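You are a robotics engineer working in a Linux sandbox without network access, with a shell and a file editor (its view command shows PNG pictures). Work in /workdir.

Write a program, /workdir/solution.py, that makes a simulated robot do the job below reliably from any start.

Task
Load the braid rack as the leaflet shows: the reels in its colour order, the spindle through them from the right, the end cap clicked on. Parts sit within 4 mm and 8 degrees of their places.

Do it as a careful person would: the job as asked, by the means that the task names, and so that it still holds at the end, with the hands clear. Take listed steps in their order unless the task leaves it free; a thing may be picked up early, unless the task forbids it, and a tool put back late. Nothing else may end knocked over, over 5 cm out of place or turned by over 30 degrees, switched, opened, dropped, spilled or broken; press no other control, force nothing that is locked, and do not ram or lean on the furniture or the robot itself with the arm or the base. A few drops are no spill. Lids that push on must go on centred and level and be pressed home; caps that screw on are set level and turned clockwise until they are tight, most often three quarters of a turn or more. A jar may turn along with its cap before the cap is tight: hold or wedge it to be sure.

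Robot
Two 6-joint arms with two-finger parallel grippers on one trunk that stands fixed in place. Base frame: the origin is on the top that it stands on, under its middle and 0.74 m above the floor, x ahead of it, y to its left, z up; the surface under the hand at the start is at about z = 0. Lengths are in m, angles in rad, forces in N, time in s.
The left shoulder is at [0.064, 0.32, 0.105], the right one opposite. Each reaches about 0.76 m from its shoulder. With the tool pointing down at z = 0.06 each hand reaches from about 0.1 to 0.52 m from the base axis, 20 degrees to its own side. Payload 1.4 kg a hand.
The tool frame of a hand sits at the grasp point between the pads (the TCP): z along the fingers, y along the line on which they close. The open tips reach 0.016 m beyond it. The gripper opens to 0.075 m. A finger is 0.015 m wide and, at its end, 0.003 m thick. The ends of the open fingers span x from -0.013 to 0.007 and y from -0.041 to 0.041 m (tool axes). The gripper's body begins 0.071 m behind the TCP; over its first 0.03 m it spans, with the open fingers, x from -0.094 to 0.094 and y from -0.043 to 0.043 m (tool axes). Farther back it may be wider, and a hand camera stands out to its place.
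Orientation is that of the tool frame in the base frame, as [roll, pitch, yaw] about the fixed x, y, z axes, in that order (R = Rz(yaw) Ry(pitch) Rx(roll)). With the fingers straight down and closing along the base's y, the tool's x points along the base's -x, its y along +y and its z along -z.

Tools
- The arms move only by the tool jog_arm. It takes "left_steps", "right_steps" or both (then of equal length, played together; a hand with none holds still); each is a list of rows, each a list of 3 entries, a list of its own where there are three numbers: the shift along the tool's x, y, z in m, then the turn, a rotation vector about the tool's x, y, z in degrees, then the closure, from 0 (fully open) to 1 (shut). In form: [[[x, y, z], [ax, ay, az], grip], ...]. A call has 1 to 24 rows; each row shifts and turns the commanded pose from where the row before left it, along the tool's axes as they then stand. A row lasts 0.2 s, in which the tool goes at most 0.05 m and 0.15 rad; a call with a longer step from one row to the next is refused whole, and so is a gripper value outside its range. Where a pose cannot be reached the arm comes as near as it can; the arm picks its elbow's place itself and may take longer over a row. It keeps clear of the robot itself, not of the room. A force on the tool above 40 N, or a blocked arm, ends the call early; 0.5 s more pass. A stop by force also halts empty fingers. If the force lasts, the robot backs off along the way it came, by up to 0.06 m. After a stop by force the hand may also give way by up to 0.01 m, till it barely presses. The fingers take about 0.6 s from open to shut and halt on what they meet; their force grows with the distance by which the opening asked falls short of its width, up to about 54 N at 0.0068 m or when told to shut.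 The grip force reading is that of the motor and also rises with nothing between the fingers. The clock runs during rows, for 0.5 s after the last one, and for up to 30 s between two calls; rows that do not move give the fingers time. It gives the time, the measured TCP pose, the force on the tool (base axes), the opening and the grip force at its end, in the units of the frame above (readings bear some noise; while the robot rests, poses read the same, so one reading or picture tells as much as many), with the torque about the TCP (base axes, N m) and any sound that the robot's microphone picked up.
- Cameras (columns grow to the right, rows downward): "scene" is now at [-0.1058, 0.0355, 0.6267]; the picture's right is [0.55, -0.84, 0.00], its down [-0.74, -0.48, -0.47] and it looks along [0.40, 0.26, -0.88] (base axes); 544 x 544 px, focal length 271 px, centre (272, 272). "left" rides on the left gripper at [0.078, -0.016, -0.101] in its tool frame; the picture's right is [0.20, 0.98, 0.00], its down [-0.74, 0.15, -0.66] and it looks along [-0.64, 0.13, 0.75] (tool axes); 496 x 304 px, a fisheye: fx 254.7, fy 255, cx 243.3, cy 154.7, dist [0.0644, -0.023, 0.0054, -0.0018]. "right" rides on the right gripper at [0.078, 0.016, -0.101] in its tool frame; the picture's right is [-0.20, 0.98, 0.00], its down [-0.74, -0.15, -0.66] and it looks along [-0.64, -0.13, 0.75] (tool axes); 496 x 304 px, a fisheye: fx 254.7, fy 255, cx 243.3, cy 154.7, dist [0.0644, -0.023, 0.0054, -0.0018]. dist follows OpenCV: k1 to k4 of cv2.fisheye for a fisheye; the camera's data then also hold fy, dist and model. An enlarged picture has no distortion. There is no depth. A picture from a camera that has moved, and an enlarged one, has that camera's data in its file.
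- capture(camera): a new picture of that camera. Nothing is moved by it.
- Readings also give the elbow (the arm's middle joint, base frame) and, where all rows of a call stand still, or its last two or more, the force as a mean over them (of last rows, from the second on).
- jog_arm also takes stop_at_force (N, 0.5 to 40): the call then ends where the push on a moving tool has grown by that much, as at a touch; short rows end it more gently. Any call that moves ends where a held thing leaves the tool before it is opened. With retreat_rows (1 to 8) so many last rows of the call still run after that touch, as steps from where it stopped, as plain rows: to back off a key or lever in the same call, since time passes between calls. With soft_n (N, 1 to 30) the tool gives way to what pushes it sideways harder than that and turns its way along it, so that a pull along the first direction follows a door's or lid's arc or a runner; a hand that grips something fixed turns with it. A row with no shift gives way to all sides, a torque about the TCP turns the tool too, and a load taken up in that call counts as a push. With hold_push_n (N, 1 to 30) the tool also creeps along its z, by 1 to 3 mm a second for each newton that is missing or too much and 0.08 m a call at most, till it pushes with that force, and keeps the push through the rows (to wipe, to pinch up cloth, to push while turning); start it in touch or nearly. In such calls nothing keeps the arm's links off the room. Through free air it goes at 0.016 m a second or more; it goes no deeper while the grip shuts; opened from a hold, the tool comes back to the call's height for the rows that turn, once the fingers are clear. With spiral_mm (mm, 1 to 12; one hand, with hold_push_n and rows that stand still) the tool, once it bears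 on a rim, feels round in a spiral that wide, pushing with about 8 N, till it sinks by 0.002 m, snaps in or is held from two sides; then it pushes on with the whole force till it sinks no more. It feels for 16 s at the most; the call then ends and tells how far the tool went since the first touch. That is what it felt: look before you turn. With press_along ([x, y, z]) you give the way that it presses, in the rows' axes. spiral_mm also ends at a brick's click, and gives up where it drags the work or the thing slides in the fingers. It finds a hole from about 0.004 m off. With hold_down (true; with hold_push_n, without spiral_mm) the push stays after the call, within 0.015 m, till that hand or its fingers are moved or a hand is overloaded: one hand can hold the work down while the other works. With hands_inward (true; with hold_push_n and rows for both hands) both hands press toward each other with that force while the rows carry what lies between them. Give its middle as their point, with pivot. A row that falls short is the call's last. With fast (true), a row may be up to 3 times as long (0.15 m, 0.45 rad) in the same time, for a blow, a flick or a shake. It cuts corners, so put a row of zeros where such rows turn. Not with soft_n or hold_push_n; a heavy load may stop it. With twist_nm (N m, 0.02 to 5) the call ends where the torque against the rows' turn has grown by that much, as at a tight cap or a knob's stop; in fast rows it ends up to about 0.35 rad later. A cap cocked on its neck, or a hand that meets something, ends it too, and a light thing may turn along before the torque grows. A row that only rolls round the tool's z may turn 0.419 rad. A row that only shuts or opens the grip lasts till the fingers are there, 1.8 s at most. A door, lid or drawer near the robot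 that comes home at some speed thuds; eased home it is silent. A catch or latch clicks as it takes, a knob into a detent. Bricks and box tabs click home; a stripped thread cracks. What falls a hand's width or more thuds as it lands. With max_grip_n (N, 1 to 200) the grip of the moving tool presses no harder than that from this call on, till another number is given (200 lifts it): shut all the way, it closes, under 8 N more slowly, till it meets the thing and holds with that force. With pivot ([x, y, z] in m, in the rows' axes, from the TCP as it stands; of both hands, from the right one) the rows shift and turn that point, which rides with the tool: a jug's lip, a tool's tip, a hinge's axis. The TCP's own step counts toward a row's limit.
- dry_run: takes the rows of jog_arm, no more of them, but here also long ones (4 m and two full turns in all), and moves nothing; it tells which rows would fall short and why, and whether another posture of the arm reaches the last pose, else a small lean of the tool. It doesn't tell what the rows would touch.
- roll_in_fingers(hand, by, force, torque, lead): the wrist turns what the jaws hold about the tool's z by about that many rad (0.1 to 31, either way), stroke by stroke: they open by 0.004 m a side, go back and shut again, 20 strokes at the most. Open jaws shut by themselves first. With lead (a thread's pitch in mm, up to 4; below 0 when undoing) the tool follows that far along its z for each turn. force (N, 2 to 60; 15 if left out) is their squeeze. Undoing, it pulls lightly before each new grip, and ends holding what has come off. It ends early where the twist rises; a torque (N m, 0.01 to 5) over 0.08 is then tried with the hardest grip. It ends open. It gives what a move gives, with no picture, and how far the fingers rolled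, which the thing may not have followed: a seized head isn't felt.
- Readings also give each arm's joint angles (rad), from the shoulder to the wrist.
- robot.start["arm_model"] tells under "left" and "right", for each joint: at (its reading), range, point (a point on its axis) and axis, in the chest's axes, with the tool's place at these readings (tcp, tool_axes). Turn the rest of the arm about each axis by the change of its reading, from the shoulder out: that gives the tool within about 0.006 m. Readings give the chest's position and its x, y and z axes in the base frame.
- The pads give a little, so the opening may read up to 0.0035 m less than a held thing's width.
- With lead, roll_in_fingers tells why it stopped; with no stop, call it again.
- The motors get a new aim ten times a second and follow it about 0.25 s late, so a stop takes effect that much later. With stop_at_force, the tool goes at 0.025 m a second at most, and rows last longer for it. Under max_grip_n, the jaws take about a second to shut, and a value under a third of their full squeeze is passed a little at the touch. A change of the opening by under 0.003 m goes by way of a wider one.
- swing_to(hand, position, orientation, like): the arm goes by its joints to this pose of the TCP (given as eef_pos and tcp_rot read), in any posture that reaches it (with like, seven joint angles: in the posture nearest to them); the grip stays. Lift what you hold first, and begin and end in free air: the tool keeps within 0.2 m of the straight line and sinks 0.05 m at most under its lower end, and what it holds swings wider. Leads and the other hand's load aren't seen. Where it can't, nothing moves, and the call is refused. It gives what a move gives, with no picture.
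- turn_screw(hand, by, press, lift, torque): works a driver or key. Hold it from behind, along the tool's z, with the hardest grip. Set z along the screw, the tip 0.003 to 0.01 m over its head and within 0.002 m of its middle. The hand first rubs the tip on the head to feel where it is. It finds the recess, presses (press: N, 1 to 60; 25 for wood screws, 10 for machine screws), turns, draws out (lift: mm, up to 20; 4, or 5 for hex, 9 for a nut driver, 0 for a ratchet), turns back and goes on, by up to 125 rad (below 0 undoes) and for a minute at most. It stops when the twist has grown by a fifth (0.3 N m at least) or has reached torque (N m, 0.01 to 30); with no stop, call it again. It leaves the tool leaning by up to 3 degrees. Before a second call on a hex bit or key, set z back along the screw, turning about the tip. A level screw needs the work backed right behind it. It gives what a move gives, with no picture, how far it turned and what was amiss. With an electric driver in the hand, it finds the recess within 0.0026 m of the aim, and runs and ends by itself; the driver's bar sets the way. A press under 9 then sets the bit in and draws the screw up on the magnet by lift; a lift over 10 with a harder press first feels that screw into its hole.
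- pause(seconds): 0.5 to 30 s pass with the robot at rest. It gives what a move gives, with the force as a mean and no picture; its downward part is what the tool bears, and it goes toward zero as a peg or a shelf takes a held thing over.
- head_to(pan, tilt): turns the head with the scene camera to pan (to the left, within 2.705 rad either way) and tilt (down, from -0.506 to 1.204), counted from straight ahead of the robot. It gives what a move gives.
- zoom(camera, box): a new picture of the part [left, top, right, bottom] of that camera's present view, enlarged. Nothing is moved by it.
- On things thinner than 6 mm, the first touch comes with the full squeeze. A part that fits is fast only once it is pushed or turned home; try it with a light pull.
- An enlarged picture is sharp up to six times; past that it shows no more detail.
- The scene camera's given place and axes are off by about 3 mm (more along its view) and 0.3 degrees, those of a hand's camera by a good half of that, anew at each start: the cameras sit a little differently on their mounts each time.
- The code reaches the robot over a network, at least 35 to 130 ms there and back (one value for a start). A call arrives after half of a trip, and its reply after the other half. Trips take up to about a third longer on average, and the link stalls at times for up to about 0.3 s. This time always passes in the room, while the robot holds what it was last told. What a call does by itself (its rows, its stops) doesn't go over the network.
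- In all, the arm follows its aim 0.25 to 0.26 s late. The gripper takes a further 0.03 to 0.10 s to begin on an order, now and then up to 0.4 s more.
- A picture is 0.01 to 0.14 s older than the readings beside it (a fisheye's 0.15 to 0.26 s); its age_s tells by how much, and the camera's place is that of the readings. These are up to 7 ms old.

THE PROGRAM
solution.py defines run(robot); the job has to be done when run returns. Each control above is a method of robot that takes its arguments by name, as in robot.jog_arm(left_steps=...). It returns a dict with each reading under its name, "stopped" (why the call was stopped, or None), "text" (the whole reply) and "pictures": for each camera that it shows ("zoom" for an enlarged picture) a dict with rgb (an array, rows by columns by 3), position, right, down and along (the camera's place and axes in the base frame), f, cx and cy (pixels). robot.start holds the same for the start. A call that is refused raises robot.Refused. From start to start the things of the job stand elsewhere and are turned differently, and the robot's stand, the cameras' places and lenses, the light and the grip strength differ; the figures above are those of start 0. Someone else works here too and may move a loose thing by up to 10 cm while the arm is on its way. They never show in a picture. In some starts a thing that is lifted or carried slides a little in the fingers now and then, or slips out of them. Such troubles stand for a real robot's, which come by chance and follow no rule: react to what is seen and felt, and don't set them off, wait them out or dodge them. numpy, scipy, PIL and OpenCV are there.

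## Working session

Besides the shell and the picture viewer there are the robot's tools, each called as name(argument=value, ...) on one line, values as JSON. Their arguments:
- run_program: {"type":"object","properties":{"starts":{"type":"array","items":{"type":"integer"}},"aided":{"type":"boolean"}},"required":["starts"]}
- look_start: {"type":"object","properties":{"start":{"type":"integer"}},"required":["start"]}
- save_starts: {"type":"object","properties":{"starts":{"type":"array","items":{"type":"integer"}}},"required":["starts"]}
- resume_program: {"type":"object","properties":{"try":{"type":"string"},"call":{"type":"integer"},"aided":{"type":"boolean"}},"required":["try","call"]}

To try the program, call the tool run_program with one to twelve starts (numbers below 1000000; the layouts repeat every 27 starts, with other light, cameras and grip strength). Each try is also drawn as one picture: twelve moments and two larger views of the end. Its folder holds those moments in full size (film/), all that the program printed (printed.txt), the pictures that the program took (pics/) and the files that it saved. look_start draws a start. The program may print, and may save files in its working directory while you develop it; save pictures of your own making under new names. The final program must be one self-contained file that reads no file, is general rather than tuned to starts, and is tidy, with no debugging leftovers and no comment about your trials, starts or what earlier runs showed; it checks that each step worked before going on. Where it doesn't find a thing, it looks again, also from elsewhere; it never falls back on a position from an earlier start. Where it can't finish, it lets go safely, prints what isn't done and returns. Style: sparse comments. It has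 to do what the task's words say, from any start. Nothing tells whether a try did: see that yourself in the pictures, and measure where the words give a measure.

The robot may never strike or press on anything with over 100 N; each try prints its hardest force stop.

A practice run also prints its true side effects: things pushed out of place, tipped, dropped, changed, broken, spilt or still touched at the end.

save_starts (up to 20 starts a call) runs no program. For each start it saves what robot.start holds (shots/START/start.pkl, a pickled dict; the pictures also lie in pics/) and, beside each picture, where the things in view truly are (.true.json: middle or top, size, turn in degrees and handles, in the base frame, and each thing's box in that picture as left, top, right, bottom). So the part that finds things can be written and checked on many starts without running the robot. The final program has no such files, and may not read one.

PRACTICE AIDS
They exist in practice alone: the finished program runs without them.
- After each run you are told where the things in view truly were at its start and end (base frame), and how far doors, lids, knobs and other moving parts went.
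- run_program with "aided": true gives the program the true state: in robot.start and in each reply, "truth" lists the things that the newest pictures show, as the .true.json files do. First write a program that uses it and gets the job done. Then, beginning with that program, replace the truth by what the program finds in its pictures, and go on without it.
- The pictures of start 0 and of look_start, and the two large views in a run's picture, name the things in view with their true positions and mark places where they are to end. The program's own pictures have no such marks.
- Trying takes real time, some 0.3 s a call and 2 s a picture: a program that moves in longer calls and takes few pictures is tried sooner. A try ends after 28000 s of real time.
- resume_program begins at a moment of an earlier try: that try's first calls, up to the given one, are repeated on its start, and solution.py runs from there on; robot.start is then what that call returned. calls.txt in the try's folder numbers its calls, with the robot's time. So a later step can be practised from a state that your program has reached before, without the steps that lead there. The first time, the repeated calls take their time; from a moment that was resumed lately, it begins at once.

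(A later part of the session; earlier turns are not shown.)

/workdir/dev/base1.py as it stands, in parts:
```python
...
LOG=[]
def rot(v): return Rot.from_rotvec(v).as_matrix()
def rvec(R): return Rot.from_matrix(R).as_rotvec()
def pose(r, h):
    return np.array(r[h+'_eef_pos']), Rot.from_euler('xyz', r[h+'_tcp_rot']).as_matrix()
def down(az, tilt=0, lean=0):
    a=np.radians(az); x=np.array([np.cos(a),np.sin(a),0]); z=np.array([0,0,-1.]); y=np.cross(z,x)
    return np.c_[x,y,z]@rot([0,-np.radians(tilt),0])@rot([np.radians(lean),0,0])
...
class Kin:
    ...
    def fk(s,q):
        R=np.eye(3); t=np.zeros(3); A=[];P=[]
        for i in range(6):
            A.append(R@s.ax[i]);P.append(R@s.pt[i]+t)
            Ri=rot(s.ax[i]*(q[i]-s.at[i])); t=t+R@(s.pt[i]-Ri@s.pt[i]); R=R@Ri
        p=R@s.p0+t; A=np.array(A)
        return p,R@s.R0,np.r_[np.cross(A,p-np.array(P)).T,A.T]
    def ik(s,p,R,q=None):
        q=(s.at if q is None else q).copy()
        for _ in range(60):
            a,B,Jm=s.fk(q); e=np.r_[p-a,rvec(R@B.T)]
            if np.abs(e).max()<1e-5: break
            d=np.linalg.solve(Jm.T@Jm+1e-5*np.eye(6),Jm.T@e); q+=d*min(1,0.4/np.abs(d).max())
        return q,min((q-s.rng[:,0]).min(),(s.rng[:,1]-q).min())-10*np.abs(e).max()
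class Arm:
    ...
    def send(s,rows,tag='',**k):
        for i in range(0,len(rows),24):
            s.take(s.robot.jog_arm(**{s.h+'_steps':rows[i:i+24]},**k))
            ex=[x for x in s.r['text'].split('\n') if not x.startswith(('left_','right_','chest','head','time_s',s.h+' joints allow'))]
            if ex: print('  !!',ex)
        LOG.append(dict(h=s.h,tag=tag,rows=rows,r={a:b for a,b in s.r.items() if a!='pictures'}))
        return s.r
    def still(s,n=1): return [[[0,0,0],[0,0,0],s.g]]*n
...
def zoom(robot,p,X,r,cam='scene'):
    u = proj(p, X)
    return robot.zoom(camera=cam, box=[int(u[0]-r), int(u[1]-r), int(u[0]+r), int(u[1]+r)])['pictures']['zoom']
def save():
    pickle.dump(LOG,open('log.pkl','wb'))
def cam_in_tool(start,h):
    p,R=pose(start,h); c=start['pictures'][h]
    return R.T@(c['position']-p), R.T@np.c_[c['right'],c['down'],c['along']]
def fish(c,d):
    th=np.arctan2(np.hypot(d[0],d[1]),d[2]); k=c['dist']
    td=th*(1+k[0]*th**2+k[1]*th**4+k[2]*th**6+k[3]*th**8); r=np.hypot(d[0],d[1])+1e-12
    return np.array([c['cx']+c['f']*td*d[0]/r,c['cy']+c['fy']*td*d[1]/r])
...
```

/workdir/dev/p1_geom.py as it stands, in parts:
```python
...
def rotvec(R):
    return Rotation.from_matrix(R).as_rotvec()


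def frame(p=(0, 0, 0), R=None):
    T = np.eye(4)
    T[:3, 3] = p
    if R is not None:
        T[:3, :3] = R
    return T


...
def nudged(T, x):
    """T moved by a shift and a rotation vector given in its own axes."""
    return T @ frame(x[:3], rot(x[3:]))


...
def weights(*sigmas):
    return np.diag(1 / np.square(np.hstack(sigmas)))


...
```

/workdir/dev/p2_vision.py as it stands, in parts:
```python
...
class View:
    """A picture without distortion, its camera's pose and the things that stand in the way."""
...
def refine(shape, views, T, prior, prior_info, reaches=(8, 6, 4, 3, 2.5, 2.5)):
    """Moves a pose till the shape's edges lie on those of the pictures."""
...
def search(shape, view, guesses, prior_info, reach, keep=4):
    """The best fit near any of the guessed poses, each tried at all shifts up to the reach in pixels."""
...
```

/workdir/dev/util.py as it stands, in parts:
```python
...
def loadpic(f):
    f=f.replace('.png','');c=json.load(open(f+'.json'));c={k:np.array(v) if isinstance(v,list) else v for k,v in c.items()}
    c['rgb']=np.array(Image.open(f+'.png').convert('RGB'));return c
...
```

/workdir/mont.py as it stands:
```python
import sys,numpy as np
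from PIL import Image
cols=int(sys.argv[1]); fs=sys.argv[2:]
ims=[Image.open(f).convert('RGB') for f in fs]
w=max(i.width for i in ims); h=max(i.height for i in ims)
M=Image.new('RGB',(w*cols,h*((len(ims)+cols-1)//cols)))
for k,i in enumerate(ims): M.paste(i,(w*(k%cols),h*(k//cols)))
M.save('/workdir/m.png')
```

run_program(starts=[1,2,3])

```text
start 1: the program ran to its end; ended at 65 s after 81 calls; force stops 0; side effects: none; picture: runs/007_start1/film.png
truly, at the start (base frame, m): braid reel middle [0.289, 0.475, 0.041], turned 145.0 degrees; braid reel middle [0.289, 0.64, 0.041], turned 145.0 degrees; braid reel middle [0.289, 0.42, 0.041], turned 145.0 degrees; braid reel middle [0.289, 0.585, 0.041], turned 145.0 degrees; braid reel middle [0.289, 0.53, 0.041], turned 145.0 degrees; steel spindle middle [0.154, 0.025, 0.037], turned -83.0 degrees; end cap middle [0.154, 0.45, 0.033], turned 90.0 degrees; fabric bolt middle [0.414, -0.31, 0.02], turned -89.0 degrees; fabric bolt middle [0.414, 0.81, 0.02], turned -91.0 degrees; braid board middle [0.239, 0.25, 0.02], turned -90.0 degrees; braid rack middle [0.259, 0.25, 0.046], turned -90.0 degrees
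truly, at the end (base frame, m): braid reel middle [0.289, 0.475, 0.041], turned 145.0 degrees; braid reel middle [0.289, 0.64, 0.041], turned 145.0 degrees; braid reel middle [0.289, 0.42, 0.041], turned 145.0 degrees; braid reel middle [0.289, 0.585, 0.041], turned 145.0 degrees; braid reel middle [0.289, 0.53, 0.041], turned 145.0 degrees; steel spindle middle [0.154, 0.025, 0.037], turned -83.0 degrees; end cap middle [0.154, 0.45, 0.033], turned 90.0 degrees; braid rack middle [0.259, 0.25, 0.046], turned -90.0 degrees; braid board middle [0.239, 0.25, 0.02], turned -90.0 degrees; braid leaflet middle [0.528, 0.341, 0.133], turned -102.0 degrees; fabric bolt middle [0.414, 0.81, 0.02], turned -91.0 degrees
1214] err [-0.6  1.  -1.4] [ 0.6  0.1 -0.1] F [0.9, 0.1, 0.5] gap 0.0751 1
 left t 30.9 aim [0.2365 0.2076 0.1262] err [ 2.1 -2.4  0.5] [-1.1 -0.8 -1.1] F [0.8, 0.4, 0.3] gap 0.0751 1
 left t 33.2 aim [0.25 0.45 0.13] err [-3.3  1.7  1.8] [1.3 0.3 1.4] F [-1.0, -0.9, -0.7] gap 0.0751 1
 right t 36.5 aim [0.2196 0.1336 0.1329] err [-2.5 -2.1  0.8] [-0.   1.  -0.3] F [-1.9, -1.6, -1.1] gap 0.0749 1
 right t 38.5 aim [0.2416 0.14   0.1295] err [4.6 5.3 0.9] [ 0.7 -1.4 -0.6] F [-0.8, -3.0, -2.5] gap 0.0749 1
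 right t 40.0 aim [0.2269 0.082  0.1555] err [-0.5 -6.4 -3.3] [-1.7  0.8  0.2] F [0.9, 1.6, 1.0] gap 0.0749 1
 right t 42.0 aim [0.2814 0.0776 0.1556] err [2.3 4.1 4.2] [ 1.3 -0.9 -0.3] F [-1.5, -2.3, -0.4] gap 0.0749 1
 right t 43.1 aim [0.2843 0.0861 0.1609] err [-0.4 -0.2 -0.1] [-0.1 -0.3  1.1] F [-1.2, -2.1, -2.5] gap 0.0749 1
 right t 44.2 aim [0.2754 0.0868 0.1609] err [-2.5  1.6  0.9] [ 0.8  1.2 -0.5] F [-2.1, -3.4, -1.6] gap 0.0749 1
 right t 46.1 aim [0.2344 0.1365 0.1301] err [ 0.2  0.  -1.8] [0.1 0.  1.4] F [-0.3, -2.2, 0.9] gap 0.0749 1
 right t 47.5 aim [0.2458 0.1015 0.1498] err [-0.5 -4.5 -2.3] [-2.1 -0.  -1.9] F [1.1, 2.8, 0.6] gap 0.0749 1
 right t 49.2 aim [0.2897 0.0447 0.1569] err [ 3.3  2.7 -0.4] [ 0.8 -0.2 -0.3] F [-0.4, 0.1, -1.2] gap 0.0749 1
 right t 51.4 aim [0.2764 0.1499 0.1174] err [-4.1  3.1  4.6] [ 1.4 -0.1  2.1] F [-2.0, -3.7, -1.1] gap 0.0749 1
 right t 52.5 aim [0.2751 0.1516 0.1258] err [ 1.1 -1.3 -0.9] [-0.8 -0.8 -0.4] F [1.1, 1.7, 0.8] gap 0.0749 1
 right t 53.6 aim [0.2725 0.1394 0.1207] err [-1.6 -5.3 -4.9] [-1.9  0.8 -0.7] F [1.9, 2.9, 1.3] gap 0.0749 1
 right t 55.3 aim [0.248  0.0975 0.1309] err [-1.4  2.3  0.8] [1.3 0.4 1.1] F [1.6, 2.7, 0.8] gap 0.0749 1
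 right t 56.8 aim [0.2323 0.1287 0.1153] err [0.8 3.3 3. ] [ 1.3 -0.4  0. ] F [-1.1, -2.1, -2.1] gap 0.0749 1
 right t 58.4 aim [0.2387 0.0495 0.1778] err [ 1.1  0.1 -0.4] [-1.  -0.3 -1.8] F [-0.2, -1.1, -1.4] gap 0.0749 1
 right t 59.6 aim [0.2419 0.0596 0.1689] err [-1.9 -4.   3. ] [-0.3 -0.   0.1] F [-0.3, -0.7, 0.6] gap 0.0749 1
 right t 60.7 aim [0.2416 0.058  0.172 ] err [-1.1  0.5 -4.1] [-0.3  1.2  0.1] F [1.1, 1.9, 0.3] gap 0.0749 1
 right t 61.8 aim [0.2334 0.052  0.1657] err [-0.2  0.2  0.2] [0.2 0.3 0.5] F [0.8, 1.7, 0.7] gap 0.0749 1
 right t 63.5 aim [0.1973 0.1334 0.1583] err [0.5 3.4 3.8] [ 1.2 -1.   1.3] F [-1.1, -3.5, -1.7] gap 0.0749 1
 right t 64.8 aim [0.2266 0.1124 0.1199] err [ 0.3 -7.4 -4.5] [-1.8 -0.  -2. ] F [1.5, 2.6, -0.4] gap 0.0749 1

start 2: the program ran to its end; ended at 64 s after 81 calls; force stops 0; side effects: none; picture: runs/007_start2/film.png
truly, at the start (base frame, m): braid reel middle [0.289, 0.475, 0.041], turned 145.0 degrees; braid reel middle [0.289, 0.64, 0.041], turned 145.0 degrees; braid reel middle [0.289, 0.42, 0.041], turned 145.0 degrees; braid reel middle [0.289, 0.585, 0.041], turned 145.0 degrees; braid reel middle [0.289, 0.53, 0.041], turned 145.0 degrees; steel spindle middle [0.154, 0.025, 0.037], turned -83.0 degrees; end cap middle [0.154, 0.45, 0.033], turned 90.0 degrees; fabric bolt middle [0.414, -0.31, 0.02], turned -89.0 degrees; fabric bolt middle [0.414, 0.81, 0.02], turned -91.0 degrees; braid board middle [0.239, 0.25, 0.02], turned -90.0 degrees; braid rack middle [0.259, 0.25, 0.046], turned -90.0 degrees
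truly, at the end (base frame, m): braid reel middle [0.289, 0.475, 0.041], turned 145.0 degrees; braid reel middle [0.289, 0.64, 0.041], turned 145.0 degrees; braid reel middle [0.289, 0.42, 0.041], turned 145.0 degrees; braid reel middle [0.289, 0.585, 0.041], turned 145.0 degrees; braid reel middle [0.289, 0.53, 0.041], turned 145.0 degrees; steel spindle middle [0.154, 0.025, 0.037], turned -83.0 degrees; end cap middle [0.154, 0.45, 0.033], turned 90.0 degrees; braid rack middle [0.259, 0.25, 0.046], turned -90.0 degrees; braid board middle [0.239, 0.25, 0.02], turned -90.0 degrees; braid leaflet middle [0.535, 0.301, 0.133], turned -92.0 degrees; fabric bolt middle [0.414, 0.81, 0.02], turned -91.0 degrees
.1215] err [-0.5  0.6 -1.8] [ 0.5 -0.1  0.2] F [-0.3, 0.0, 0.4] gap 0.0752 1
 left t 30.6 aim [0.2371 0.2069 0.1261] err [ 1.5 -3.9 -0.5] [-1.5 -0.2 -1.1] F [1.7, -0.5, 1.9] gap 0.0752 1
 left t 32.9 aim [0.25 0.45 0.13] err [-2.4  4.7  0.8] [ 1.6 -0.2  1.3] F [-1.6, -1.2, -0.9] gap 0.0752 1
 right t 36.1 aim [0.2201 0.1334 0.1324] err [-2.2 -1.4  0.5] [ 0.   0.7 -0.3] F [-1.1, -1.5, -0.5] gap 0.0751 1
 right t 38.1 aim [0.2421 0.1399 0.1291] err [3.  3.9 1.2] [ 0.9 -1.6 -0.4] F [-1.2, -4.2, -1.3] gap 0.0751 1
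 right t 39.7 aim [0.2275 0.0818 0.1549] err [ 1.1 -4.4 -2.3] [-2.1  1.   0.3] F [0.7, 1.9, 0.5] gap 0.0751 1
 right t 41.6 aim [0.282  0.0776 0.1549] err [1.1 2.6 2.5] [ 1.3 -0.8 -0.8] F [-2.1, -3.1, -1.3] gap 0.0751 1
 right t 42.7 aim [0.2837 0.0846 0.1585] err [-0.2 -0.7 -0.3] [-0.1 -0.1  1.1] F [0.5, 0.5, 0.1] gap 0.0751 1
 right t 43.8 aim [0.275  0.0848 0.1583] err [-2.4  2.1  1.2] [ 0.7  0.9 -0.2] F [-1.4, -2.2, -1.7] gap 0.0751 1
 right t 45.5 aim [0.2349 0.1363 0.1296] err [ 0.5  0.  -0.8] [-0.1 -0.2  1.2] F [-0.7, -3.7, -1.8] gap 0.0751 1
 right t 46.8 aim [0.2464 0.1014 0.1492] err [-0.8 -4.2 -3.3] [-1.6  0.1 -1.8] F [1.1, 2.6, 1.3] gap 0.0751 1
 right t 48.4 aim [0.2902 0.0447 0.1563] err [2.2 4.1 0. ] [ 0.8 -0.5 -0.2] F [0.6, 0.8, 0.3] gap 0.0751 1
 right t 50.6 aim [0.2769 0.1501 0.117 ] err [-4.6  2.8  5.3] [1.2 0.2 1.6] F [-1.7, -2.8, -1.5] gap 0.0751 1
 right t 51.6 aim [0.2751 0.1515 0.1261] err [ 2.5 -1.2 -1.7] [-0.6 -0.6 -0.2] F [1.0, 0.3, 0.6] gap 0.0751 1
 right t 52.7 aim [0.2739 0.1394 0.1202] err [-2.7 -4.7 -4.2] [-1.7  1.1 -0.5] F [1.7, 3.2, 0.8] gap 0.0751 1
 right t 54.4 aim [0.2485 0.0974 0.1304] err [-0.4 -0.4 -0.8] [0.7 0.2 0.9] F [0.9, 1.4, 1.3] gap 0.0751 1
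 right t 55.8 aim [0.2393 0.0493 0.1771] err [0.8 4.6 0.7] [ 1.  -0.3 -0.2] F [-1.0, -0.8, -1.1] gap 0.0751 1
 right t 56.9 aim [0.2425 0.0594 0.1683] err [-2.1 -5.   2. ] [-0.4  0.2 -0.7] F [0.4, -0.4, 0.3] gap 0.0751 1
 right t 58.5 aim [0.1978 0.133  0.1577] err [ 1.1  3.9 -0. ] [ 0.4 -0.3  1.3] F [-0.2, 0.4, -0.6] gap 0.0751 1
 right t 59.6 aim [0.1932 0.135  0.1618] err [ 1.7 -1.1 -3.9] [-0.7  0.  -1.7] F [0.8, 2.2, 1.3] gap 0.0751 1
 right t 60.7 aim [0.1956 0.1309 0.1496] err [0.4 0.5 5. ] [ 1.  -0.5  0.2] F [-0.8, 0.4, 1.1] gap 0.0751 1
 right t 62.1 aim [0.2011 0.0942 0.1581] err [-2.7  1.8 -4.4] [-0.8  0.5  0.9] F [0.8, 2.5, 1.6] gap 0.0751 1
 right t 64.2 aim [0.276  0.1165 0.1263] err [ 3.4 -3.6  4.3] [ 0.4 -0.5 -1.4] F [-2.0, -2.4, -1.7] gap 0.0751 1

start 3: the program ran to its end; ended at 66 s after 81 calls; force stops 0; side effects: none; picture: runs/007_start3/film.png
truly, at the start (base frame, m): braid reel middle [0.289, 0.475, 0.041], turned 145.0 degrees; braid reel middle [0.289, 0.64, 0.041], turned 145.0 degrees; braid reel middle [0.289, 0.42, 0.041], turned 145.0 degrees; braid reel middle [0.289, 0.585, 0.041], turned 145.0 degrees; braid reel middle [0.289, 0.53, 0.041], turned 145.0 degrees; steel spindle middle [0.154, 0.025, 0.037], turned -83.0 degrees; end cap middle [0.154, 0.45, 0.033], turned 90.0 degrees; fabric bolt middle [0.414, -0.31, 0.02], turned -89.0 degrees; fabric bolt middle [0.414, 0.81, 0.02], turned -91.0 degrees; braid board middle [0.239, 0.25, 0.02], turned -90.0 degrees; braid rack middle [0.259, 0.25, 0.046], turned -90.0 degrees
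truly, at the end (base frame, m): braid reel middle [0.289, 0.475, 0.041], turned 145.0 degrees; braid reel middle [0.289, 0.64, 0.041], turned 145.0 degrees; braid reel middle [0.289, 0.42, 0.041], turned 145.0 degrees; braid reel middle [0.289, 0.585, 0.041], turned 145.0 degrees; braid reel middle [0.289, 0.53, 0.041], turned 145.0 degrees; steel spindle middle [0.154, 0.025, 0.037], turned -83.0 degrees; end cap middle [0.154, 0.45, 0.033], turned 90.0 degrees; braid rack middle [0.259, 0.25, 0.046], turned -90.0 degrees; braid board middle [0.239, 0.25, 0.02], turned -90.0 degrees; braid leaflet middle [0.537, 0.36, 0.133], turned -86.0 degrees; fabric bolt middle [0.414, 0.81, 0.02], turned -91.0 degrees
] err [-0.6  1.1 -1.3] [ 0.4 -0.3  0.3] F [-0.9, 0.8, 0.1] gap 0.0749 1
 left t 31.2 aim [0.2366 0.2076 0.1263] err [ 1.9 -3.3  1.1] [-1.2 -0.3 -1.1] F [1.2, -0.1, 0.1] gap 0.0749 1
 left t 33.5 aim [0.25 0.45 0.13] err [-2.8  3.9  2.1] [ 1.2 -0.3  0.9] F [-1.6, -0.6, -1.6] gap 0.0749 1
 right t 36.8 aim [0.2195 0.1336 0.1329] err [-2.2 -1.1  0.5] [-0.1  0.9 -0.4] F [-1.3, -3.0, -1.0] gap 0.0751 1
 right t 38.6 aim [0.2415 0.1399 0.1295] err [4.4 4.5 3.2] [ 0.9 -1.6 -0.3] F [-1.8, -3.8, -1.8] gap 0.0751 1
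 right t 40.4 aim [0.2268 0.0819 0.1555] err [-1.8 -6.3 -4.6] [-2.1  1.  -0.1] F [1.2, 2.1, 1.2] gap 0.0751 1
 right t 42.3 aim [0.2814 0.0774 0.1555] err [3.3 4.5 3.5] [ 1.7 -0.8 -0.4] F [-2.4, -2.3, -1.4] gap 0.0751 1
 right t 43.4 aim [0.2853 0.0863 0.1601] err [ 0.4 -0.2 -0.1] [-0.1 -0.3  1.1] F [-2.1, -2.0, -1.7] gap 0.0751 1
 right t 44.5 aim [0.2772 0.087  0.1601] err [-3.   2.3  1.4] [ 0.6  1.1 -0.4] F [-1.6, -2.8, -1.7] gap 0.0751 1
 right t 46.5 aim [0.2343 0.1364 0.13  ] err [-0.5 -0.7 -1.1] [-0.1 -0.2  1.3] F [-1.5, -3.3, -1.8] gap 0.0751 1
 right t 47.8 aim [0.2457 0.1014 0.1497] err [ 0.5 -5.  -3.2] [-1.7 -0.1 -1.9] F [1.1, 3.1, 0.8] gap 0.0751 1
 right t 49.6 aim [0.2896 0.0445 0.1568] err [ 2.4  3.7 -1.2] [ 0.5 -0.3  0.1] F [0.1, 1.3, -0.2] gap 0.0751 1
 right t 51.6 aim [0.2763 0.1498 0.1174] err [-3.4  2.5  5.6] [1.5 0.1 1.7] F [-2.3, -3.5, -1.9] gap 0.0751 1
 right t 52.9 aim [0.2757 0.1509 0.1268] err [ 2.  -1.7 -0.8] [-0.6 -0.6 -0.3] F [-1.0, -0.9, -1.7] gap 0.0751 1
 right t 54.0 aim [0.274  0.1383 0.1218] err [-3.2 -4.5 -4.2] [-1.7  0.7 -0.7] F [2.6, 2.9, 0.7] gap 0.0751 1
 right t 55.6 aim [0.2479 0.0973 0.1309] err [-1.5  1.8 -0.3] [0.7 0.7 1.2] F [1.5, 1.9, 1.3] gap 0.0751 1
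 right t 57.2 aim [0.2322 0.1286 0.1153] err [3.  3.3 3.9] [ 1.4 -0.5  0.1] F [-0.8, -2.3, -1.1] gap 0.0751 1
 right t 58.8 aim [0.2386 0.0494 0.1777] err [ 0.5  0.1 -0.6] [-0.7 -0.4 -2.2] F [0.0, 0.6, 0.3] gap 0.0751 1
 right t 60.0 aim [0.2418 0.0594 0.1688] err [-2.5 -4.1  0.6] [-0.8  0.3  0.6] F [-0.1, 0.0, -0.1] gap 0.0751 1
 right t 61.1 aim [0.2409 0.0577 0.1695] err [-0.9  1.8 -1.8] [-0.   0.8  0.1] F [1.3, 1.7, 1.1] gap 0.0751 1
 right t 62.3 aim [0.2329 0.053  0.1655] err [-0.9 -0.2 -0.7] [-0.  -0.1  0.5] F [1.5, 1.5, 1.5] gap 0.0751 1
 right t 64.1 aim [0.1971 0.1333 0.1583] err [1.3 3.6 3.3] [ 0.9 -0.4  0.6] F [0.6, 1.1, 0.1] gap 0.0751 1
 right t 65.6 aim [0.2265 0.1123 0.1198] err [ 1.7 -4.7 -2.3] [-1.2  0.  -1.4] F [0.7, 2.4, 0.6] gap 0.0751 1
```

```bash
cd /workdir; cat > dev/cal1.py <<'E'
exec(open('/workdir/dev/util.py').read())
import time
T0=frame((.259,.25,.012));out={}
for s in (1,2,3):
    d=f'runs/007_start{s}';L=[l for l in pickle.load(open(d+'/log.pkl','rb')) if l['tag']=='pic'];fs=sorted(glob.glob(d+'/pics/*zoom.png'))
    out[s]=[];t=time.time()
    for l,fn in zip(L,fs):
        v=View(loadpic(fn));W=weights([.01]*3,[4*DEG]*3)
        Rc=v.pose[:3,:3];mid=T0[:3,3]+[0,0,.03]
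        gs=[frame(mid,rot(Rc@np.array([a,b,c])*DEG))@frame((0,0,-.03)) for a in(-3,3) for b in(-3,3) for c in(-4,-2,0,2,4)]
        f=search(RACK,v,gs,W,0.12*v.f,6);f=refine(RACK,[v],f.pose,f.pose,W)
        cam=T0@inv(f.pose)@v.pose
        out[s].append(dict(l,cam=cam,read=v.pose,share=f.share,info=f.info,fit=f.pose))
    print(s,time.time()-t,np.array([o['share'] for o in out[s]]))
pickle.dump(out,open('dev/cal1.pkl','wb'))
E
python3 dev/cal1.py
cat > dev/cal2.py <<'E'
exec(open('/workdir/dev/util.py').read())
from scipy.optimize import least_squares
import importlib.util
sp=importlib.util.spec_from_file_location('b','/workdir/dev/base1.py');b=importlib.util.module_from_spec(sp);sp.loader.exec_module(b)
np.set_printoptions(precision=2,suppress=True,linewidth=180)
out=pickle.load(open('dev/cal1.pkl','rb'))
for s in out:
    st=pickle.load(open(f'shots/{s}/start.pkl','rb'))
    for h in('left','right'):
        k=b.Kin(st,h);O=[o for o in out[s] if o['h']==h and o['share']>.55]
        F=lambda q:frame(*k.fk(q)[:2])
        def res(x,full=False):
            r=[]
            for o in O:
                tool=frame(o['p'],o['R']);M=inv(tool)@o['read']
                T=F(o['q']+x[:6]*DEG)@inv(F(o['q']))@tool
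                Tm=o['cam']@inv(nudged(M,x[6:]*[MM,MM,MM,DEG,DEG,DEG]))
                e=np.r_[(Tm[:3,3]-T[:3,3])/MM,rotvec(Tm[:3,:3]@T[:3,:3].T)/DEG]
                r.append(np.r_[e,np.linalg.solve(k.fk(o['q'])[2],e*[MM,MM,MM,DEG,DEG,DEG])/DEG] if full else e/[1,1,1,.3,.3,.3])
            return np.array(r) if full else np.r_[np.hstack(r),x[:6]/3,x[6:9]/1.5,x[9:]/.2]
        r=least_squares(res,np.zeros(12));E=res(r.x,True)
        print(s,h,len(O),'dq',r.x[:6],'mount',r.x[6:],'\n   rms',E.std(0))
        if s==1: print(E)
E
python3 dev/cal2.py
```

```text
1 37.58519411087036 [0.73 0.75 0.7  0.78 0.8  0.79 0.7  0.7  0.72 0.67 0.66 0.68 0.75 0.79 0.78 0.79 0.77 0.74 0.7  0.72 0.75 0.77 0.76 0.56 0.56 0.76 0.73 0.78 0.49 0.45 0.45 0.46 0.51 0.6  0.77
 0.8  0.79 0.58 0.77 0.64]
2 40.38407063484192 [0.72 0.72 0.69 0.79 0.79 0.8  0.67 0.68 0.73 0.64 0.65 0.65 0.72 0.82 0.8  0.76 0.75 0.71 0.72 0.71 0.81 0.77 0.79 0.56 0.57 0.44 0.76 0.82 0.58 0.75 0.59 0.6  0.81 0.81 0.81
 0.81 0.81 0.82 0.83 0.79]
3 40.907084941864014 [0.68 0.67 0.66 0.73 0.76 0.75 0.64 0.63 0.7  0.61 0.59 0.59 0.7  0.77 0.77 0.69 0.69 0.68 0.69 0.65 0.77 0.73 0.72 0.75 0.53 0.76 0.71 0.77 0.55 0.51 0.51 0.72 0.75 0.63 0.75
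 0.76 0.76 0.76 0.76 0.72]
1 left 20 dq [-2.1   1.58 -1.51  1.82 -1.14 -0.64] mount [-1.67 -5.82  0.38  0.01  0.07  0.17] 
   rms [0.83 1.17 1.22 0.25 0.25 0.39 0.39 0.28 0.38 0.37 0.29 0.61]
[[-1.1  -0.46  0.53 -0.01  0.19 -0.71  0.15  0.1  -0.18  0.3  -0.04 -0.56]
 [-0.19  1.27 -2.42 -0.04  0.12  0.16 -0.41 -0.17  0.64 -0.47 -0.13 -0.25]
 [ 0.24  2.53 -1.43  0.24 -0.04 -0.16 -0.48 -0.26  0.5  -0.36  0.17 -0.68]
 [ 1.64  0.66 -0.9   0.38 -0.31  0.46  0.06  0.13  0.1  -0.32  0.51  0.48]
 [ 1.02 -1.35 -0.95  0.02 -0.11 -0.1   0.35  0.22  0.07 -0.35  0.07  0.25]
 [ 0.66 -0.82 -0.78  0.16 -0.08 -0.18  0.35  0.17  0.06 -0.23  0.19  0.16]
 [-0.11  0.27  0.14  0.52 -0.16 -0.43  0.37  0.01 -0.14  0.1   0.55 -0.05]
 [ 0.4   3.16 -2.9  -0.12  0.46 -0.52 -1.31 -0.78  1.01 -0.98 -0.54 -2.02]
 [-0.82 -0.6   0.77  0.29 -0.37 -0.36  0.51 -0.35  0.04  0.03  0.38  0.15]
 [ 0.41  0.03  0.17  0.37  0.13  0.53  0.15  0.23 -0.24  0.25  0.32  0.68]
 [-0.07  0.38  0.54  0.24  0.21  0.25  0.02  0.18 -0.27  0.36  0.18  0.27]
 [ 0.87  0.13  0.12  0.22  0.01  0.07  0.05  0.24 -0.24  0.08  0.2   0.12]
 [-0.23 -0.36  0.73 -0.08 -0.53 -0.49  0.18 -0.48  0.21 -0.28  0.11 -0.31]
 [ 2.68 -1.21  0.72 -0.1  -0.2   0.9   0.18  0.19 -0.32 -0.14 -0.15  1.07]
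 [-0.1  -1.79  1.16 -0.2   0.07 -0.2   0.35  0.08 -0.28  0.26 -0.2   0.14]
 [ 1.06 -0.35  1.72 -0.34 -0.15 -0.12 -0.17  0.13 -0.41  0.15 -0.33 -0.29]
 [-0.12 -0.47  0.87 -0.27  0.29  0.08 -0.09  0.21 -0.28  0.34 -0.29 -0.01]
 [-0.37 -0.62  1.28 -0.24  0.29  0.23 -0.03  0.12 -0.31  0.44 -0.26  0.21]
 [ 0.33  0.21  1.3   0.27  0.32  0.35  0.07  0.26 -0.54  0.57  0.21  0.43]
 [ 0.1   0.24 -0.74 -0.21 -0.07 -0.   -0.21 -0.16  0.29 -0.32 -0.17 -0.21]]
1 right 15 dq [-0.3   0.09  1.07  0.92 -0.28 -1.14] mount [-2.72  4.06 -1.24  0.73  0.17  0.28] 
   rms [0.73 2.32 5.63 1.04 0.42 0.5  0.41 1.54 3.7  2.87 0.93 0.52]
[[-0.8   0.25 -3.42  0.35  0.24  0.2  -0.04 -0.38  1.42 -1.28 -0.41 -0.07]
 [ 1.16  3.05 -2.95  1.36 -0.28 -0.28 -0.08 -1.7   3.93 -3.61 -0.19  0.27]
 [-1.5  -2.58 -3.02 -0.37  0.19 -0.05  0.03 -0.39  1.12 -0.33  0.02  0.09]
 [ 0.58  3.4  12.65 -1.93 -1.   -0.75  1.02  2.79 -7.53  5.41  2.41  1.08]
 [-0.03  1.96 12.37 -2.19 -0.82 -0.08  0.92  3.02 -7.97  6.21  2.12  0.3 ]
 [ 0.99 -3.12 -0.39  0.9  -0.12 -0.13 -0.49 -1.74  2.98 -1.98 -0.47 -0.23]
 [-0.33  0.   -3.23  0.56  0.29  0.85 -0.16 -0.98  2.49 -1.88 -0.78 -0.81]
 [ 0.35 -1.47 -3.19  0.06  0.   -0.13 -0.14 -0.53  1.54 -1.06 -0.03  0.  ]
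 [ 0.78  1.   -2.99  0.64  0.27  0.93 -0.28 -0.37  1.38 -1.49 -0.9  -0.94]
 [ 0.59  0.33 -1.87  0.7  -0.28 -0.62 -0.07 -0.87  1.76 -1.72  0.1   0.56]
 [-0.93 -1.97 -1.    0.43  0.02 -0.08 -0.11 -1.03  1.72 -1.06 -0.22  0.04]
 [-0.37 -2.   -1.07  0.36  0.21 -0.18 -0.24 -0.8   1.4  -0.83 -0.35  0.06]
 [ 0.27  3.19  7.83 -1.65  0.57 -0.05  0.3   2.89 -5.93  4.74  0.35  0.25]
 [-0.47  1.51 -3.76  0.52  0.17  0.97 -0.07 -0.56  1.87 -1.79 -0.71 -0.82]
 [ 0.16 -3.96 -4.61 -0.67  0.37 -0.35 -0.24 -0.11  1.   -0.12 -0.03  0.13]]
2 left 20 dq [-1.67  1.87 -1.71  1.94 -1.03 -2.25] mount [-1.32 -5.18  2.77  0.    0.12  0.19] 
   rms [1.11 1.21 1.23 0.37 0.27 0.64 0.48 0.23 0.3  0.39 0.43 0.87]
2 right 19 dq [ 1.5   0.21 -0.57 -0.63  1.31 -0.38] mount [-0.51  0.23  0.74  0.62 -0.07 -0.04] 
   rms [1.27 2.18 5.4  0.94 0.43 0.55 0.52 1.45 3.58 2.6  1.07 0.72]
3 left 20 dq [-0.39 -1.35  2.48 -2.9  -0.56  1.4 ] mount [ 1.24  2.61 -4.65 -0.06  0.11  0.02] 
   rms [0.66 1.02 0.51 0.29 0.28 0.43 0.36 0.41 0.31 0.24 0.28 0.45]
3 right 16 dq [ 0.22 -0.39  0.63 -0.97  0.02  2.34] mount [ 1.65  0.13 -3.64  0.24  0.01 -0.08] 
   rms [0.89 0.99 1.06 0.33 0.25 0.4  0.14 0.25 0.48 0.48 0.35 0.4 ]
```

```bash
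cd /workdir; cat > dev/fr1.py <<'E'
import pickle,numpy as np,sys
sys.path.insert(0,'/workdir/dev')
from base1 import *
np.set_printoptions(precision=2,suppress=True,linewidth=180)
for s in (1,2,3):
    st=pickle.load(open(f'shots/{s}/start.pkl','rb'))
    for h in('left','right'):
        k=Kin(st,h);p,R=pose(st,h);qc=k.ik(p,R)[0];Q=[];D=[];dirs=np.zeros(6);qm=qc;QM=[]
        for l in pickle.load(open(f'runs/007_start{s}/log.pkl','rb')):
            if l['h']!=h or 'rows' not in l: continue
            path=[qc]
            for d,a,g in l['rows']:
                p=p+R@d;R=R@rot(np.radians(a));qc=k.ik(p,R,qc)[0];path.append(qc)
            qm=k.ik(*pose(l['r'],h),qc)[0]
            tot=np.degrees(path[-1]-path[max(0,len(path)-4)])
            Q.append(np.degrees(qc-qm));D.append(tot);QM.append(qm)
        Q=np.array(Q);D=np.array(D)
        o=''
        for j in range(6):
            a=Q[D[:,j]>1.5,j];b=Q[D[:,j]<-1.5,j]
            o+=f' | mid {(a.mean()+b.mean())/2:.2f} h {(a.mean()-b.mean())/2:.2f} sd {np.r_[a-a.mean(),b-b.mean()].std():.2f}'
        print(s,h[0],o)
        if s==1 and h=='right':
            for a,b,c in zip(Q,D,QM): print(a,b,c)
E
python3 dev/fr1.py
```

```text
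1 l  | mid 0.12 h 0.07 sd 0.14 | mid 0.01 h 0.06 sd 0.21 | mid 0.07 h 0.16 sd 0.11 | mid -0.07 h 0.42 sd 0.12 | mid 0.12 h 0.52 sd 0.11 | mid 0.11 h 0.67 sd 0.25
1 r  | mid 0.09 h 0.02 sd 0.07 | mid -0.00 h 0.33 sd 0.24 | mid -0.04 h 0.26 sd 0.40 | mid -0.08 h 0.75 sd 0.30 | mid 0.09 h 0.69 sd 0.12 | mid 0.04 h 0.78 sd 0.13
[ 0.11  0.33 -0.23 -0.45  0.7  -0.59] [  8.16   9.15 -12.15  -0.89   0.53  -4.49] [ 1.21  0.48  1.21  0.99  1.53 -0.04]
[-0.   -0.2   0.53  0.5  -0.49 -0.83] [ -2.14  16.39 -27.56  19.49  -2.27 -11.39] [ 1.18  0.78  0.72  1.32  1.51 -0.24]
[ 0.12 -0.23 -0.11 -0.66 -0.44 -0.5 ] [ -2.68 -26.32  36.19 -16.42  -4.59  -2.25] [ 1.13  0.32  1.36  1.05  1.43 -0.28]
[ 0.08  0.47 -0.58  0.98 -0.69 -0.84] [ -5.58   7.4  -11.47   8.44  -7.99 -20.12] [ 0.98  0.48  1.1   1.21  1.22 -0.8 ]
[-0.01  0.36 -0.38  0.54 -0.65  0.35] [ 0.15  0.74 -1.25 -0.03 -0.13  0.96] [ 0.98  0.49  1.08  1.22  1.22 -0.81]
[ 0.13  0.56 -0.69  0.93  0.56 -0.49] [ 1.52  2.13 -3.96  4.34  1.2  -1.12] [ 1.01  0.53  1.01  1.28  1.22 -0.81]
[ 0.17  0.52 -0.82  1.1   0.93  0.91] [ 3.79  6.   -7.23  2.66  6.79 14.92] [ 1.19  0.7   0.85  1.26  1.52 -0.16]
[ 0.01 -0.47  0.42 -0.92 -0.66 -0.78] [ -4.48 -14.4   18.78  -9.11  -7.83 -15.19] [ 1.11  0.47  1.16  1.14  1.41 -0.4 ]
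[ 0.22 -0.22 -0.06  0.43 -0.45 -1.02] [ -7.95  -1.09   0.14   5.88  -8.75 -21.17] [ 0.9   0.41  1.21  1.23  1.17 -0.93]
[0.17 0.09 0.18 0.47 0.79 0.8 ] [  6.29  16.34 -21.13   4.01   2.8    5.69] [ 1.08  0.79  0.74  1.28  1.22 -0.8 ]
[-0.03 -0.17  0.6   0.02 -0.41  0.52] [-0.72  0.27 -1.27  0.87 -1.02  0.38] [ 1.07  0.8   0.71  1.3   1.23 -0.79]
[ 0.01 -0.72  0.77 -1.47 -0.83 -0.  ] [ -1.16  -8.46  16.28 -10.15  -2.81  -0.57] [ 1.05  0.66  0.99  1.15  1.19 -0.79]
[ 0.11 -0.29  0.15 -0.55  0.6   0.8 ] [ 2.01 -7.4   8.73 -2.74  7.96 14.1 ] [ 1.1   0.44  1.27  1.03  1.37 -0.43]
[ 0.01  0.5  -0.68  0.99  0.67  0.69] [ 3.23  6.72 -8.45  4.02  7.44 15.9 ] [ 1.19  0.59  1.08  1.09  1.56 -0.01]
[-0.02 -0.32  0.31  0.18 -0.56 -0.78] [ -4.41  -9.25   3.67   7.37  -6.05 -16.44] [ 1.08  0.34  1.21  1.26  1.43 -0.41]
[-0.01  0.38  0.1  -0.52 -0.66 -0.65] [-0.06  1.04  0.73 -2.41 -1.69 -2.15] [ 1.08  0.35  1.23  1.23  1.4  -0.45]
[ 0.19 -0.27  0.16 -0.75  0.26 -0.63] [ 0.44 -0.91  1.44 -1.95  0.91 -1.  ] [ 1.08  0.34  1.25  1.2   1.4  -0.47]
[ 0.34 -0.37  0.38 -0.98  0.85 -0.17] [ 1.07 -2.83  4.39 -2.08  1.53  0.38] [ 1.1   0.3   1.32  1.17  1.42 -0.47]
[ 0.07  0.35 -0.08  0.41  0.81  0.91] [  4.56   8.57 -11.83   3.04   5.93  16.27] [1.28 0.54 1.   1.18 1.62 0.1 ]
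[ 0.07  0.1  -0.36 -0.77 -0.64 -0.66] [ -5.62  -9.65  24.86 -19.22  -6.04 -11.51] [ 1.18  0.38  1.43  0.87  1.54 -0.08]
2 l  | mid 0.02 h 0.05 sd 0.26 | mid 0.24 h 0.14 sd 0.18 | mid -0.08 h 0.26 sd 0.34 | mid -0.05 h 0.54 sd 0.38 | mid 0.06 h 0.65 sd 0.12 | mid -0.00 h 0.73 sd 0.37
2 r  | mid -0.09 h 0.04 sd 0.12 | mid 0.14 h 0.43 sd 0.26 | mid -0.35 h 0.37 sd 0.48 | mid 0.34 h 0.90 sd 0.36 | mid -0.16 h 0.48 sd 0.17 | mid -0.15 h 0.61 sd 0.32
3 l  | mid 0.03 h -0.06 sd 0.12 | mid 0.11 h 0.15 sd 0.15 | mid -0.05 h 0.20 sd 0.14 | mid 0.00 h 0.42 sd 0.10 | mid 0.04 h 0.60 sd 0.10 | mid -0.01 h 0.62 sd 0.27
3 r  | mid 0.03 h 0.01 sd 0.07 | mid -0.03 h 0.21 sd 0.20 | mid 0.03 h 0.05 sd 0.35 | mid 0.06 h 0.66 sd 0.27 | mid -0.08 h 0.57 sd 0.13 | mid -0.02 h 0.71 sd 0.19
```

```bash
cd /workdir
cat > dev/e5.py <<'E'
H=np.radians([0.08,0.25,0.3,0.65,0.6,0.7])
class A2(Arm):
    def __init__(s,robot,h):
        super().__init__(robot,h); s.cp,s.cR=s.p.copy(),s.R.copy()
    def play(s,poses,still=1):
        rows=[]
        for p,R in poses:
            rv=rvec(s.cR.T@R); n=max(1,int(np.ceil(max(np.linalg.norm(p-s.cp)/0.04,np.linalg.norm(rv)/0.14))))
            d=(p-s.cp)/n
            rows+=[[((s.cR@rot(rv*i/n)).T@d).tolist(),np.degrees(rv/n).tolist(),s.g] for i in range(n)]
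            s.cp,s.cR=p,R
        s.send(rows+s.still(still))
def run(robot):
    L=A2(robot,'left'); R=A2(robot,'right'); res={}
    for A,c,az,tilt in ((L,[0.26,0.25,0.125],265,0),(R,[0.26,0.05,0.09],270,20)):
        if A is R: L.play([(np.array([0.25,0.45,0.13]),down(240))])
        A.play([(np.r_[c[:2],0.13],down(az,tilt))])
        for method in ('plain','comp','dither','dither2'):
            rng=np.random.default_rng(1); E=[]
            for t in range(8):
                p=c+rng.uniform(-1,1,3)*[.01,.02,.01]; Q=down(az,tilt)@rot(rng.normal(size=3)*0.02)
                q=A.kin.ik(p,Q,A.q)[0]; Jm=A.kin.fk(q)[2]
                def at(dq):
                    x=Jm@dq; return p+x[:3],rot(x[3:])@Q
                err=lambda: np.linalg.solve(Jm,np.r_[p-A.p,rvec(Q@A.R.T)])
                u=np.zeros(6); row=[]; last=np.zeros(6)
                for it in range(4):
                    e=err()
                    if method=='plain':
                        if it: u+=e
                        A.play([at(u)])
                    elif method=='comp':
                        sg=np.sign(e)*(np.abs(e)>np.radians(0.06))
                        if it==0: u=H*sg
                        else: u=np.where(sg==0,u,np.where(sg==last,u+e,u+e+1.5*H*sg))
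                        last=np.where(sg==0,last,sg)
                        A.play([at(u)])
                    else:
                        if it: u+=0.6*e
                        sg=np.array([1,1,-1,1,1,1])
                        amps=[1.5,-1.3,1.1,-.9,.7,-.5,0] if method=='dither' else [1.4,1.4,-1.1,-1.1,.8,.8,-.5,-.5,0]
                        A.play([at(u)]*(it==0)+[at(u+a*H*sg) for a in amps])
                    d=A.p-p; w=rvec(A.R@Q.T)
                    row.append(np.r_[d*1000,(d+np.cross(w,[0,0.2,0]))[[0,2]]*1000,np.degrees(err())])
                E.append(row)
            res[A.h,method]=np.array(E)
    pickle.dump(res,open('res.pkl','wb'))
    R.play([(np.array([0.26,0.06,0.10]),down(270,45))])
    st=robot.start; ct,Rt=cam_in_tool(st,'right')
    for az in (270,180,225):
        L.play([(np.array([0.26,0.25,0.125]),down(az-3))],2)
        d=Rt.T@(R.R.T@(L.p+[0,0,0.02]-R.p)-ct); u=fish(st['pictures']['right'],d)
        robot.zoom(camera='right',box=[int(u[0]-70),int(u[1]-70),int(u[0]+70),int(u[1]+70)])
    R.play([(np.array([0.26,-0.06,0.12]),down(270,20))])
    for A in (L,R):
      for g in (0,0.3,0.68,1):
        A.g=g; A.send(A.still(4)); robot.zoom(camera=A.h,box=[100,20,384,304]); LOG.append(dict(h=A.h,tag='pic',gap=A.r[A.h+'_finger_gap'])); print(A.r[A.h+'_finger_gap'])
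    save()
E
cat dev/base1.py dev/e5.py > solution.py
```

```text
(no output)
```

run_program(starts=[2])

```text
start 2: the program ran to its end; ended at 474 s after 283 calls; force stops 0; side effects: none; picture: runs/008_start2/film.png
truly, at the start (base frame, m): braid reel middle [0.289, 0.475, 0.041], turned 145.0 degrees; braid reel middle [0.289, 0.64, 0.041], turned 145.0 degrees; braid reel middle [0.289, 0.42, 0.041], turned 145.0 degrees; braid reel middle [0.289, 0.585, 0.041], turned 145.0 degrees; braid reel middle [0.289, 0.53, 0.041], turned 145.0 degrees; steel spindle middle [0.154, 0.025, 0.037], turned -83.0 degrees; end cap middle [0.154, 0.45, 0.033], turned 90.0 degrees; fabric bolt middle [0.414, -0.31, 0.02], turned -89.0 degrees; fabric bolt middle [0.414, 0.81, 0.02], turned -91.0 degrees; braid board middle [0.239, 0.25, 0.02], turned -90.0 degrees; braid rack middle [0.259, 0.25, 0.046], turned -90.0 degrees
truly, at the end (base frame, m): braid reel middle [0.289, 0.475, 0.041], turned 145.0 degrees; braid reel middle [0.289, 0.64, 0.041], turned 145.0 degrees; braid reel middle [0.289, 0.42, 0.041], turned 145.0 degrees; braid reel middle [0.289, 0.585, 0.041], turned 145.0 degrees; steel spindle middle [0.154, 0.025, 0.037], turned -83.0 degrees; end cap middle [0.154, 0.45, 0.033], turned 90.0 degrees; braid rack middle [0.259, 0.25, 0.046], turned -90.0 degrees; braid board middle [0.239, 0.25, 0.02], turned -90.0 degrees; braid leaflet middle [0.535, 0.301, 0.133], turned -92.0 degrees; fabric bolt middle [0.414, -0.31, 0.02], turned -89.0 degrees
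0.0752
0.053
0.024
0.0
0.0751
0.0529
0.0243
0.0002
```

```bash
cd /workdir; d=$(ls -d runs/* | tail -1); python3 - <<E
import pickle,numpy as np
np.set_printoptions(precision=2,suppress=True,linewidth=180)
for k,E in pickle.load(open('$d/res.pkl','rb')).items():
    print(k);print(np.sqrt((E**2).mean(0)))
E
cd $d/pics; python3 /workdir/mont.py 4 $(ls *zoom.png | head -8)
```

```text
('left', 'plain')
[[1.48 1.76 1.07 1.74 1.37 0.2  0.34 0.33 0.43 0.44 0.42]
 [0.73 0.42 0.79 0.7  0.79 0.13 0.17 0.23 0.17 0.11 0.2 ]
 [0.58 0.52 0.44 0.93 0.42 0.09 0.18 0.13 0.17 0.11 0.31]
 [0.82 0.79 0.4  1.07 0.45 0.13 0.21 0.2  0.2  0.14 0.37]]
('left', 'comp')
[[1.42 0.53 0.59 1.55 0.8  0.13 0.26 0.26 0.26 0.13 0.15]
 [1.03 0.68 0.6  1.11 0.91 0.23 0.2  0.25 0.17 0.16 0.29]
 [0.96 0.62 0.34 0.9  0.54 0.18 0.23 0.2  0.21 0.15 0.36]
 [1.07 0.65 0.57 1.33 0.7  0.18 0.32 0.24 0.22 0.12 0.22]]
('left', 'dither')
[[1.09 0.77 0.86 1.63 1.22 0.21 0.29 0.38 0.29 0.2  0.28]
 [0.66 0.68 0.37 0.83 0.85 0.15 0.12 0.13 0.19 0.17 0.14]
 [0.5  0.66 0.3  0.74 0.49 0.18 0.09 0.1  0.15 0.08 0.17]
 [0.46 0.4  0.25 0.51 0.32 0.11 0.08 0.08 0.05 0.07 0.12]]
('left', 'dither2')
[[1.03 1.53 1.55 1.45 2.   0.54 0.36 0.62 0.42 0.15 0.44]
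 [0.64 0.98 0.7  0.83 0.75 0.31 0.12 0.2  0.13 0.1  0.28]
 [0.38 0.71 0.55 0.73 0.55 0.23 0.11 0.13 0.1  0.11 0.15]
 [0.43 0.18 0.42 0.69 0.57 0.13 0.17 0.12 0.11 0.12 0.15]]
('right', 'plain')
[[1.73 2.17 1.35 2.55 3.18 0.13 0.37 0.35 0.68 0.49 0.5 ]
 [0.65 0.33 0.58 0.8  0.97 0.15 0.1  0.14 0.17 0.26 0.25]
 [0.8  0.85 0.63 1.71 1.33 0.11 0.22 0.31 0.23 0.23 0.26]
 [0.82 1.24 1.68 1.18 2.68 0.07 0.12 0.26 0.28 0.25 0.25]]
('right', 'comp')
[[0.77 1.12 0.93 1.36 1.49 0.1  0.25 0.33 0.25 0.16 0.2 ]
 [0.86 1.95 1.29 0.92 2.28 0.11 0.26 0.49 0.31 0.16 0.18]
 [0.59 1.64 1.95 0.67 3.05 0.06 0.15 0.51 0.32 0.13 0.11]
 [0.9  1.45 1.5  1.11 2.52 0.07 0.09 0.34 0.21 0.15 0.22]]
('right', 'dither')
[[0.83 1.21 1.32 1.3  2.57 0.11 0.19 0.16 0.32 0.24 0.19]
 [0.62 0.75 0.77 0.79 1.49 0.08 0.16 0.16 0.21 0.06 0.09]
 [0.57 1.08 1.11 1.15 1.77 0.08 0.08 0.3  0.13 0.1  0.13]
 [0.67 1.07 1.2  0.96 2.09 0.08 0.1  0.19 0.09 0.14 0.12]]
('right', 'dither2')
[[1.26 1.73 2.08 1.45 3.43 0.25 0.22 0.22 0.22 0.07 0.22]
 [1.2  0.79 1.17 1.45 1.78 0.13 0.15 0.28 0.16 0.09 0.09]
 [0.83 1.08 1.08 1.14 1.71 0.06 0.14 0.31 0.16 0.08 0.07]
 [0.54 1.23 1.14 0.82 1.9  0.08 0.12 0.25 0.12 0.06 0.12]]
```

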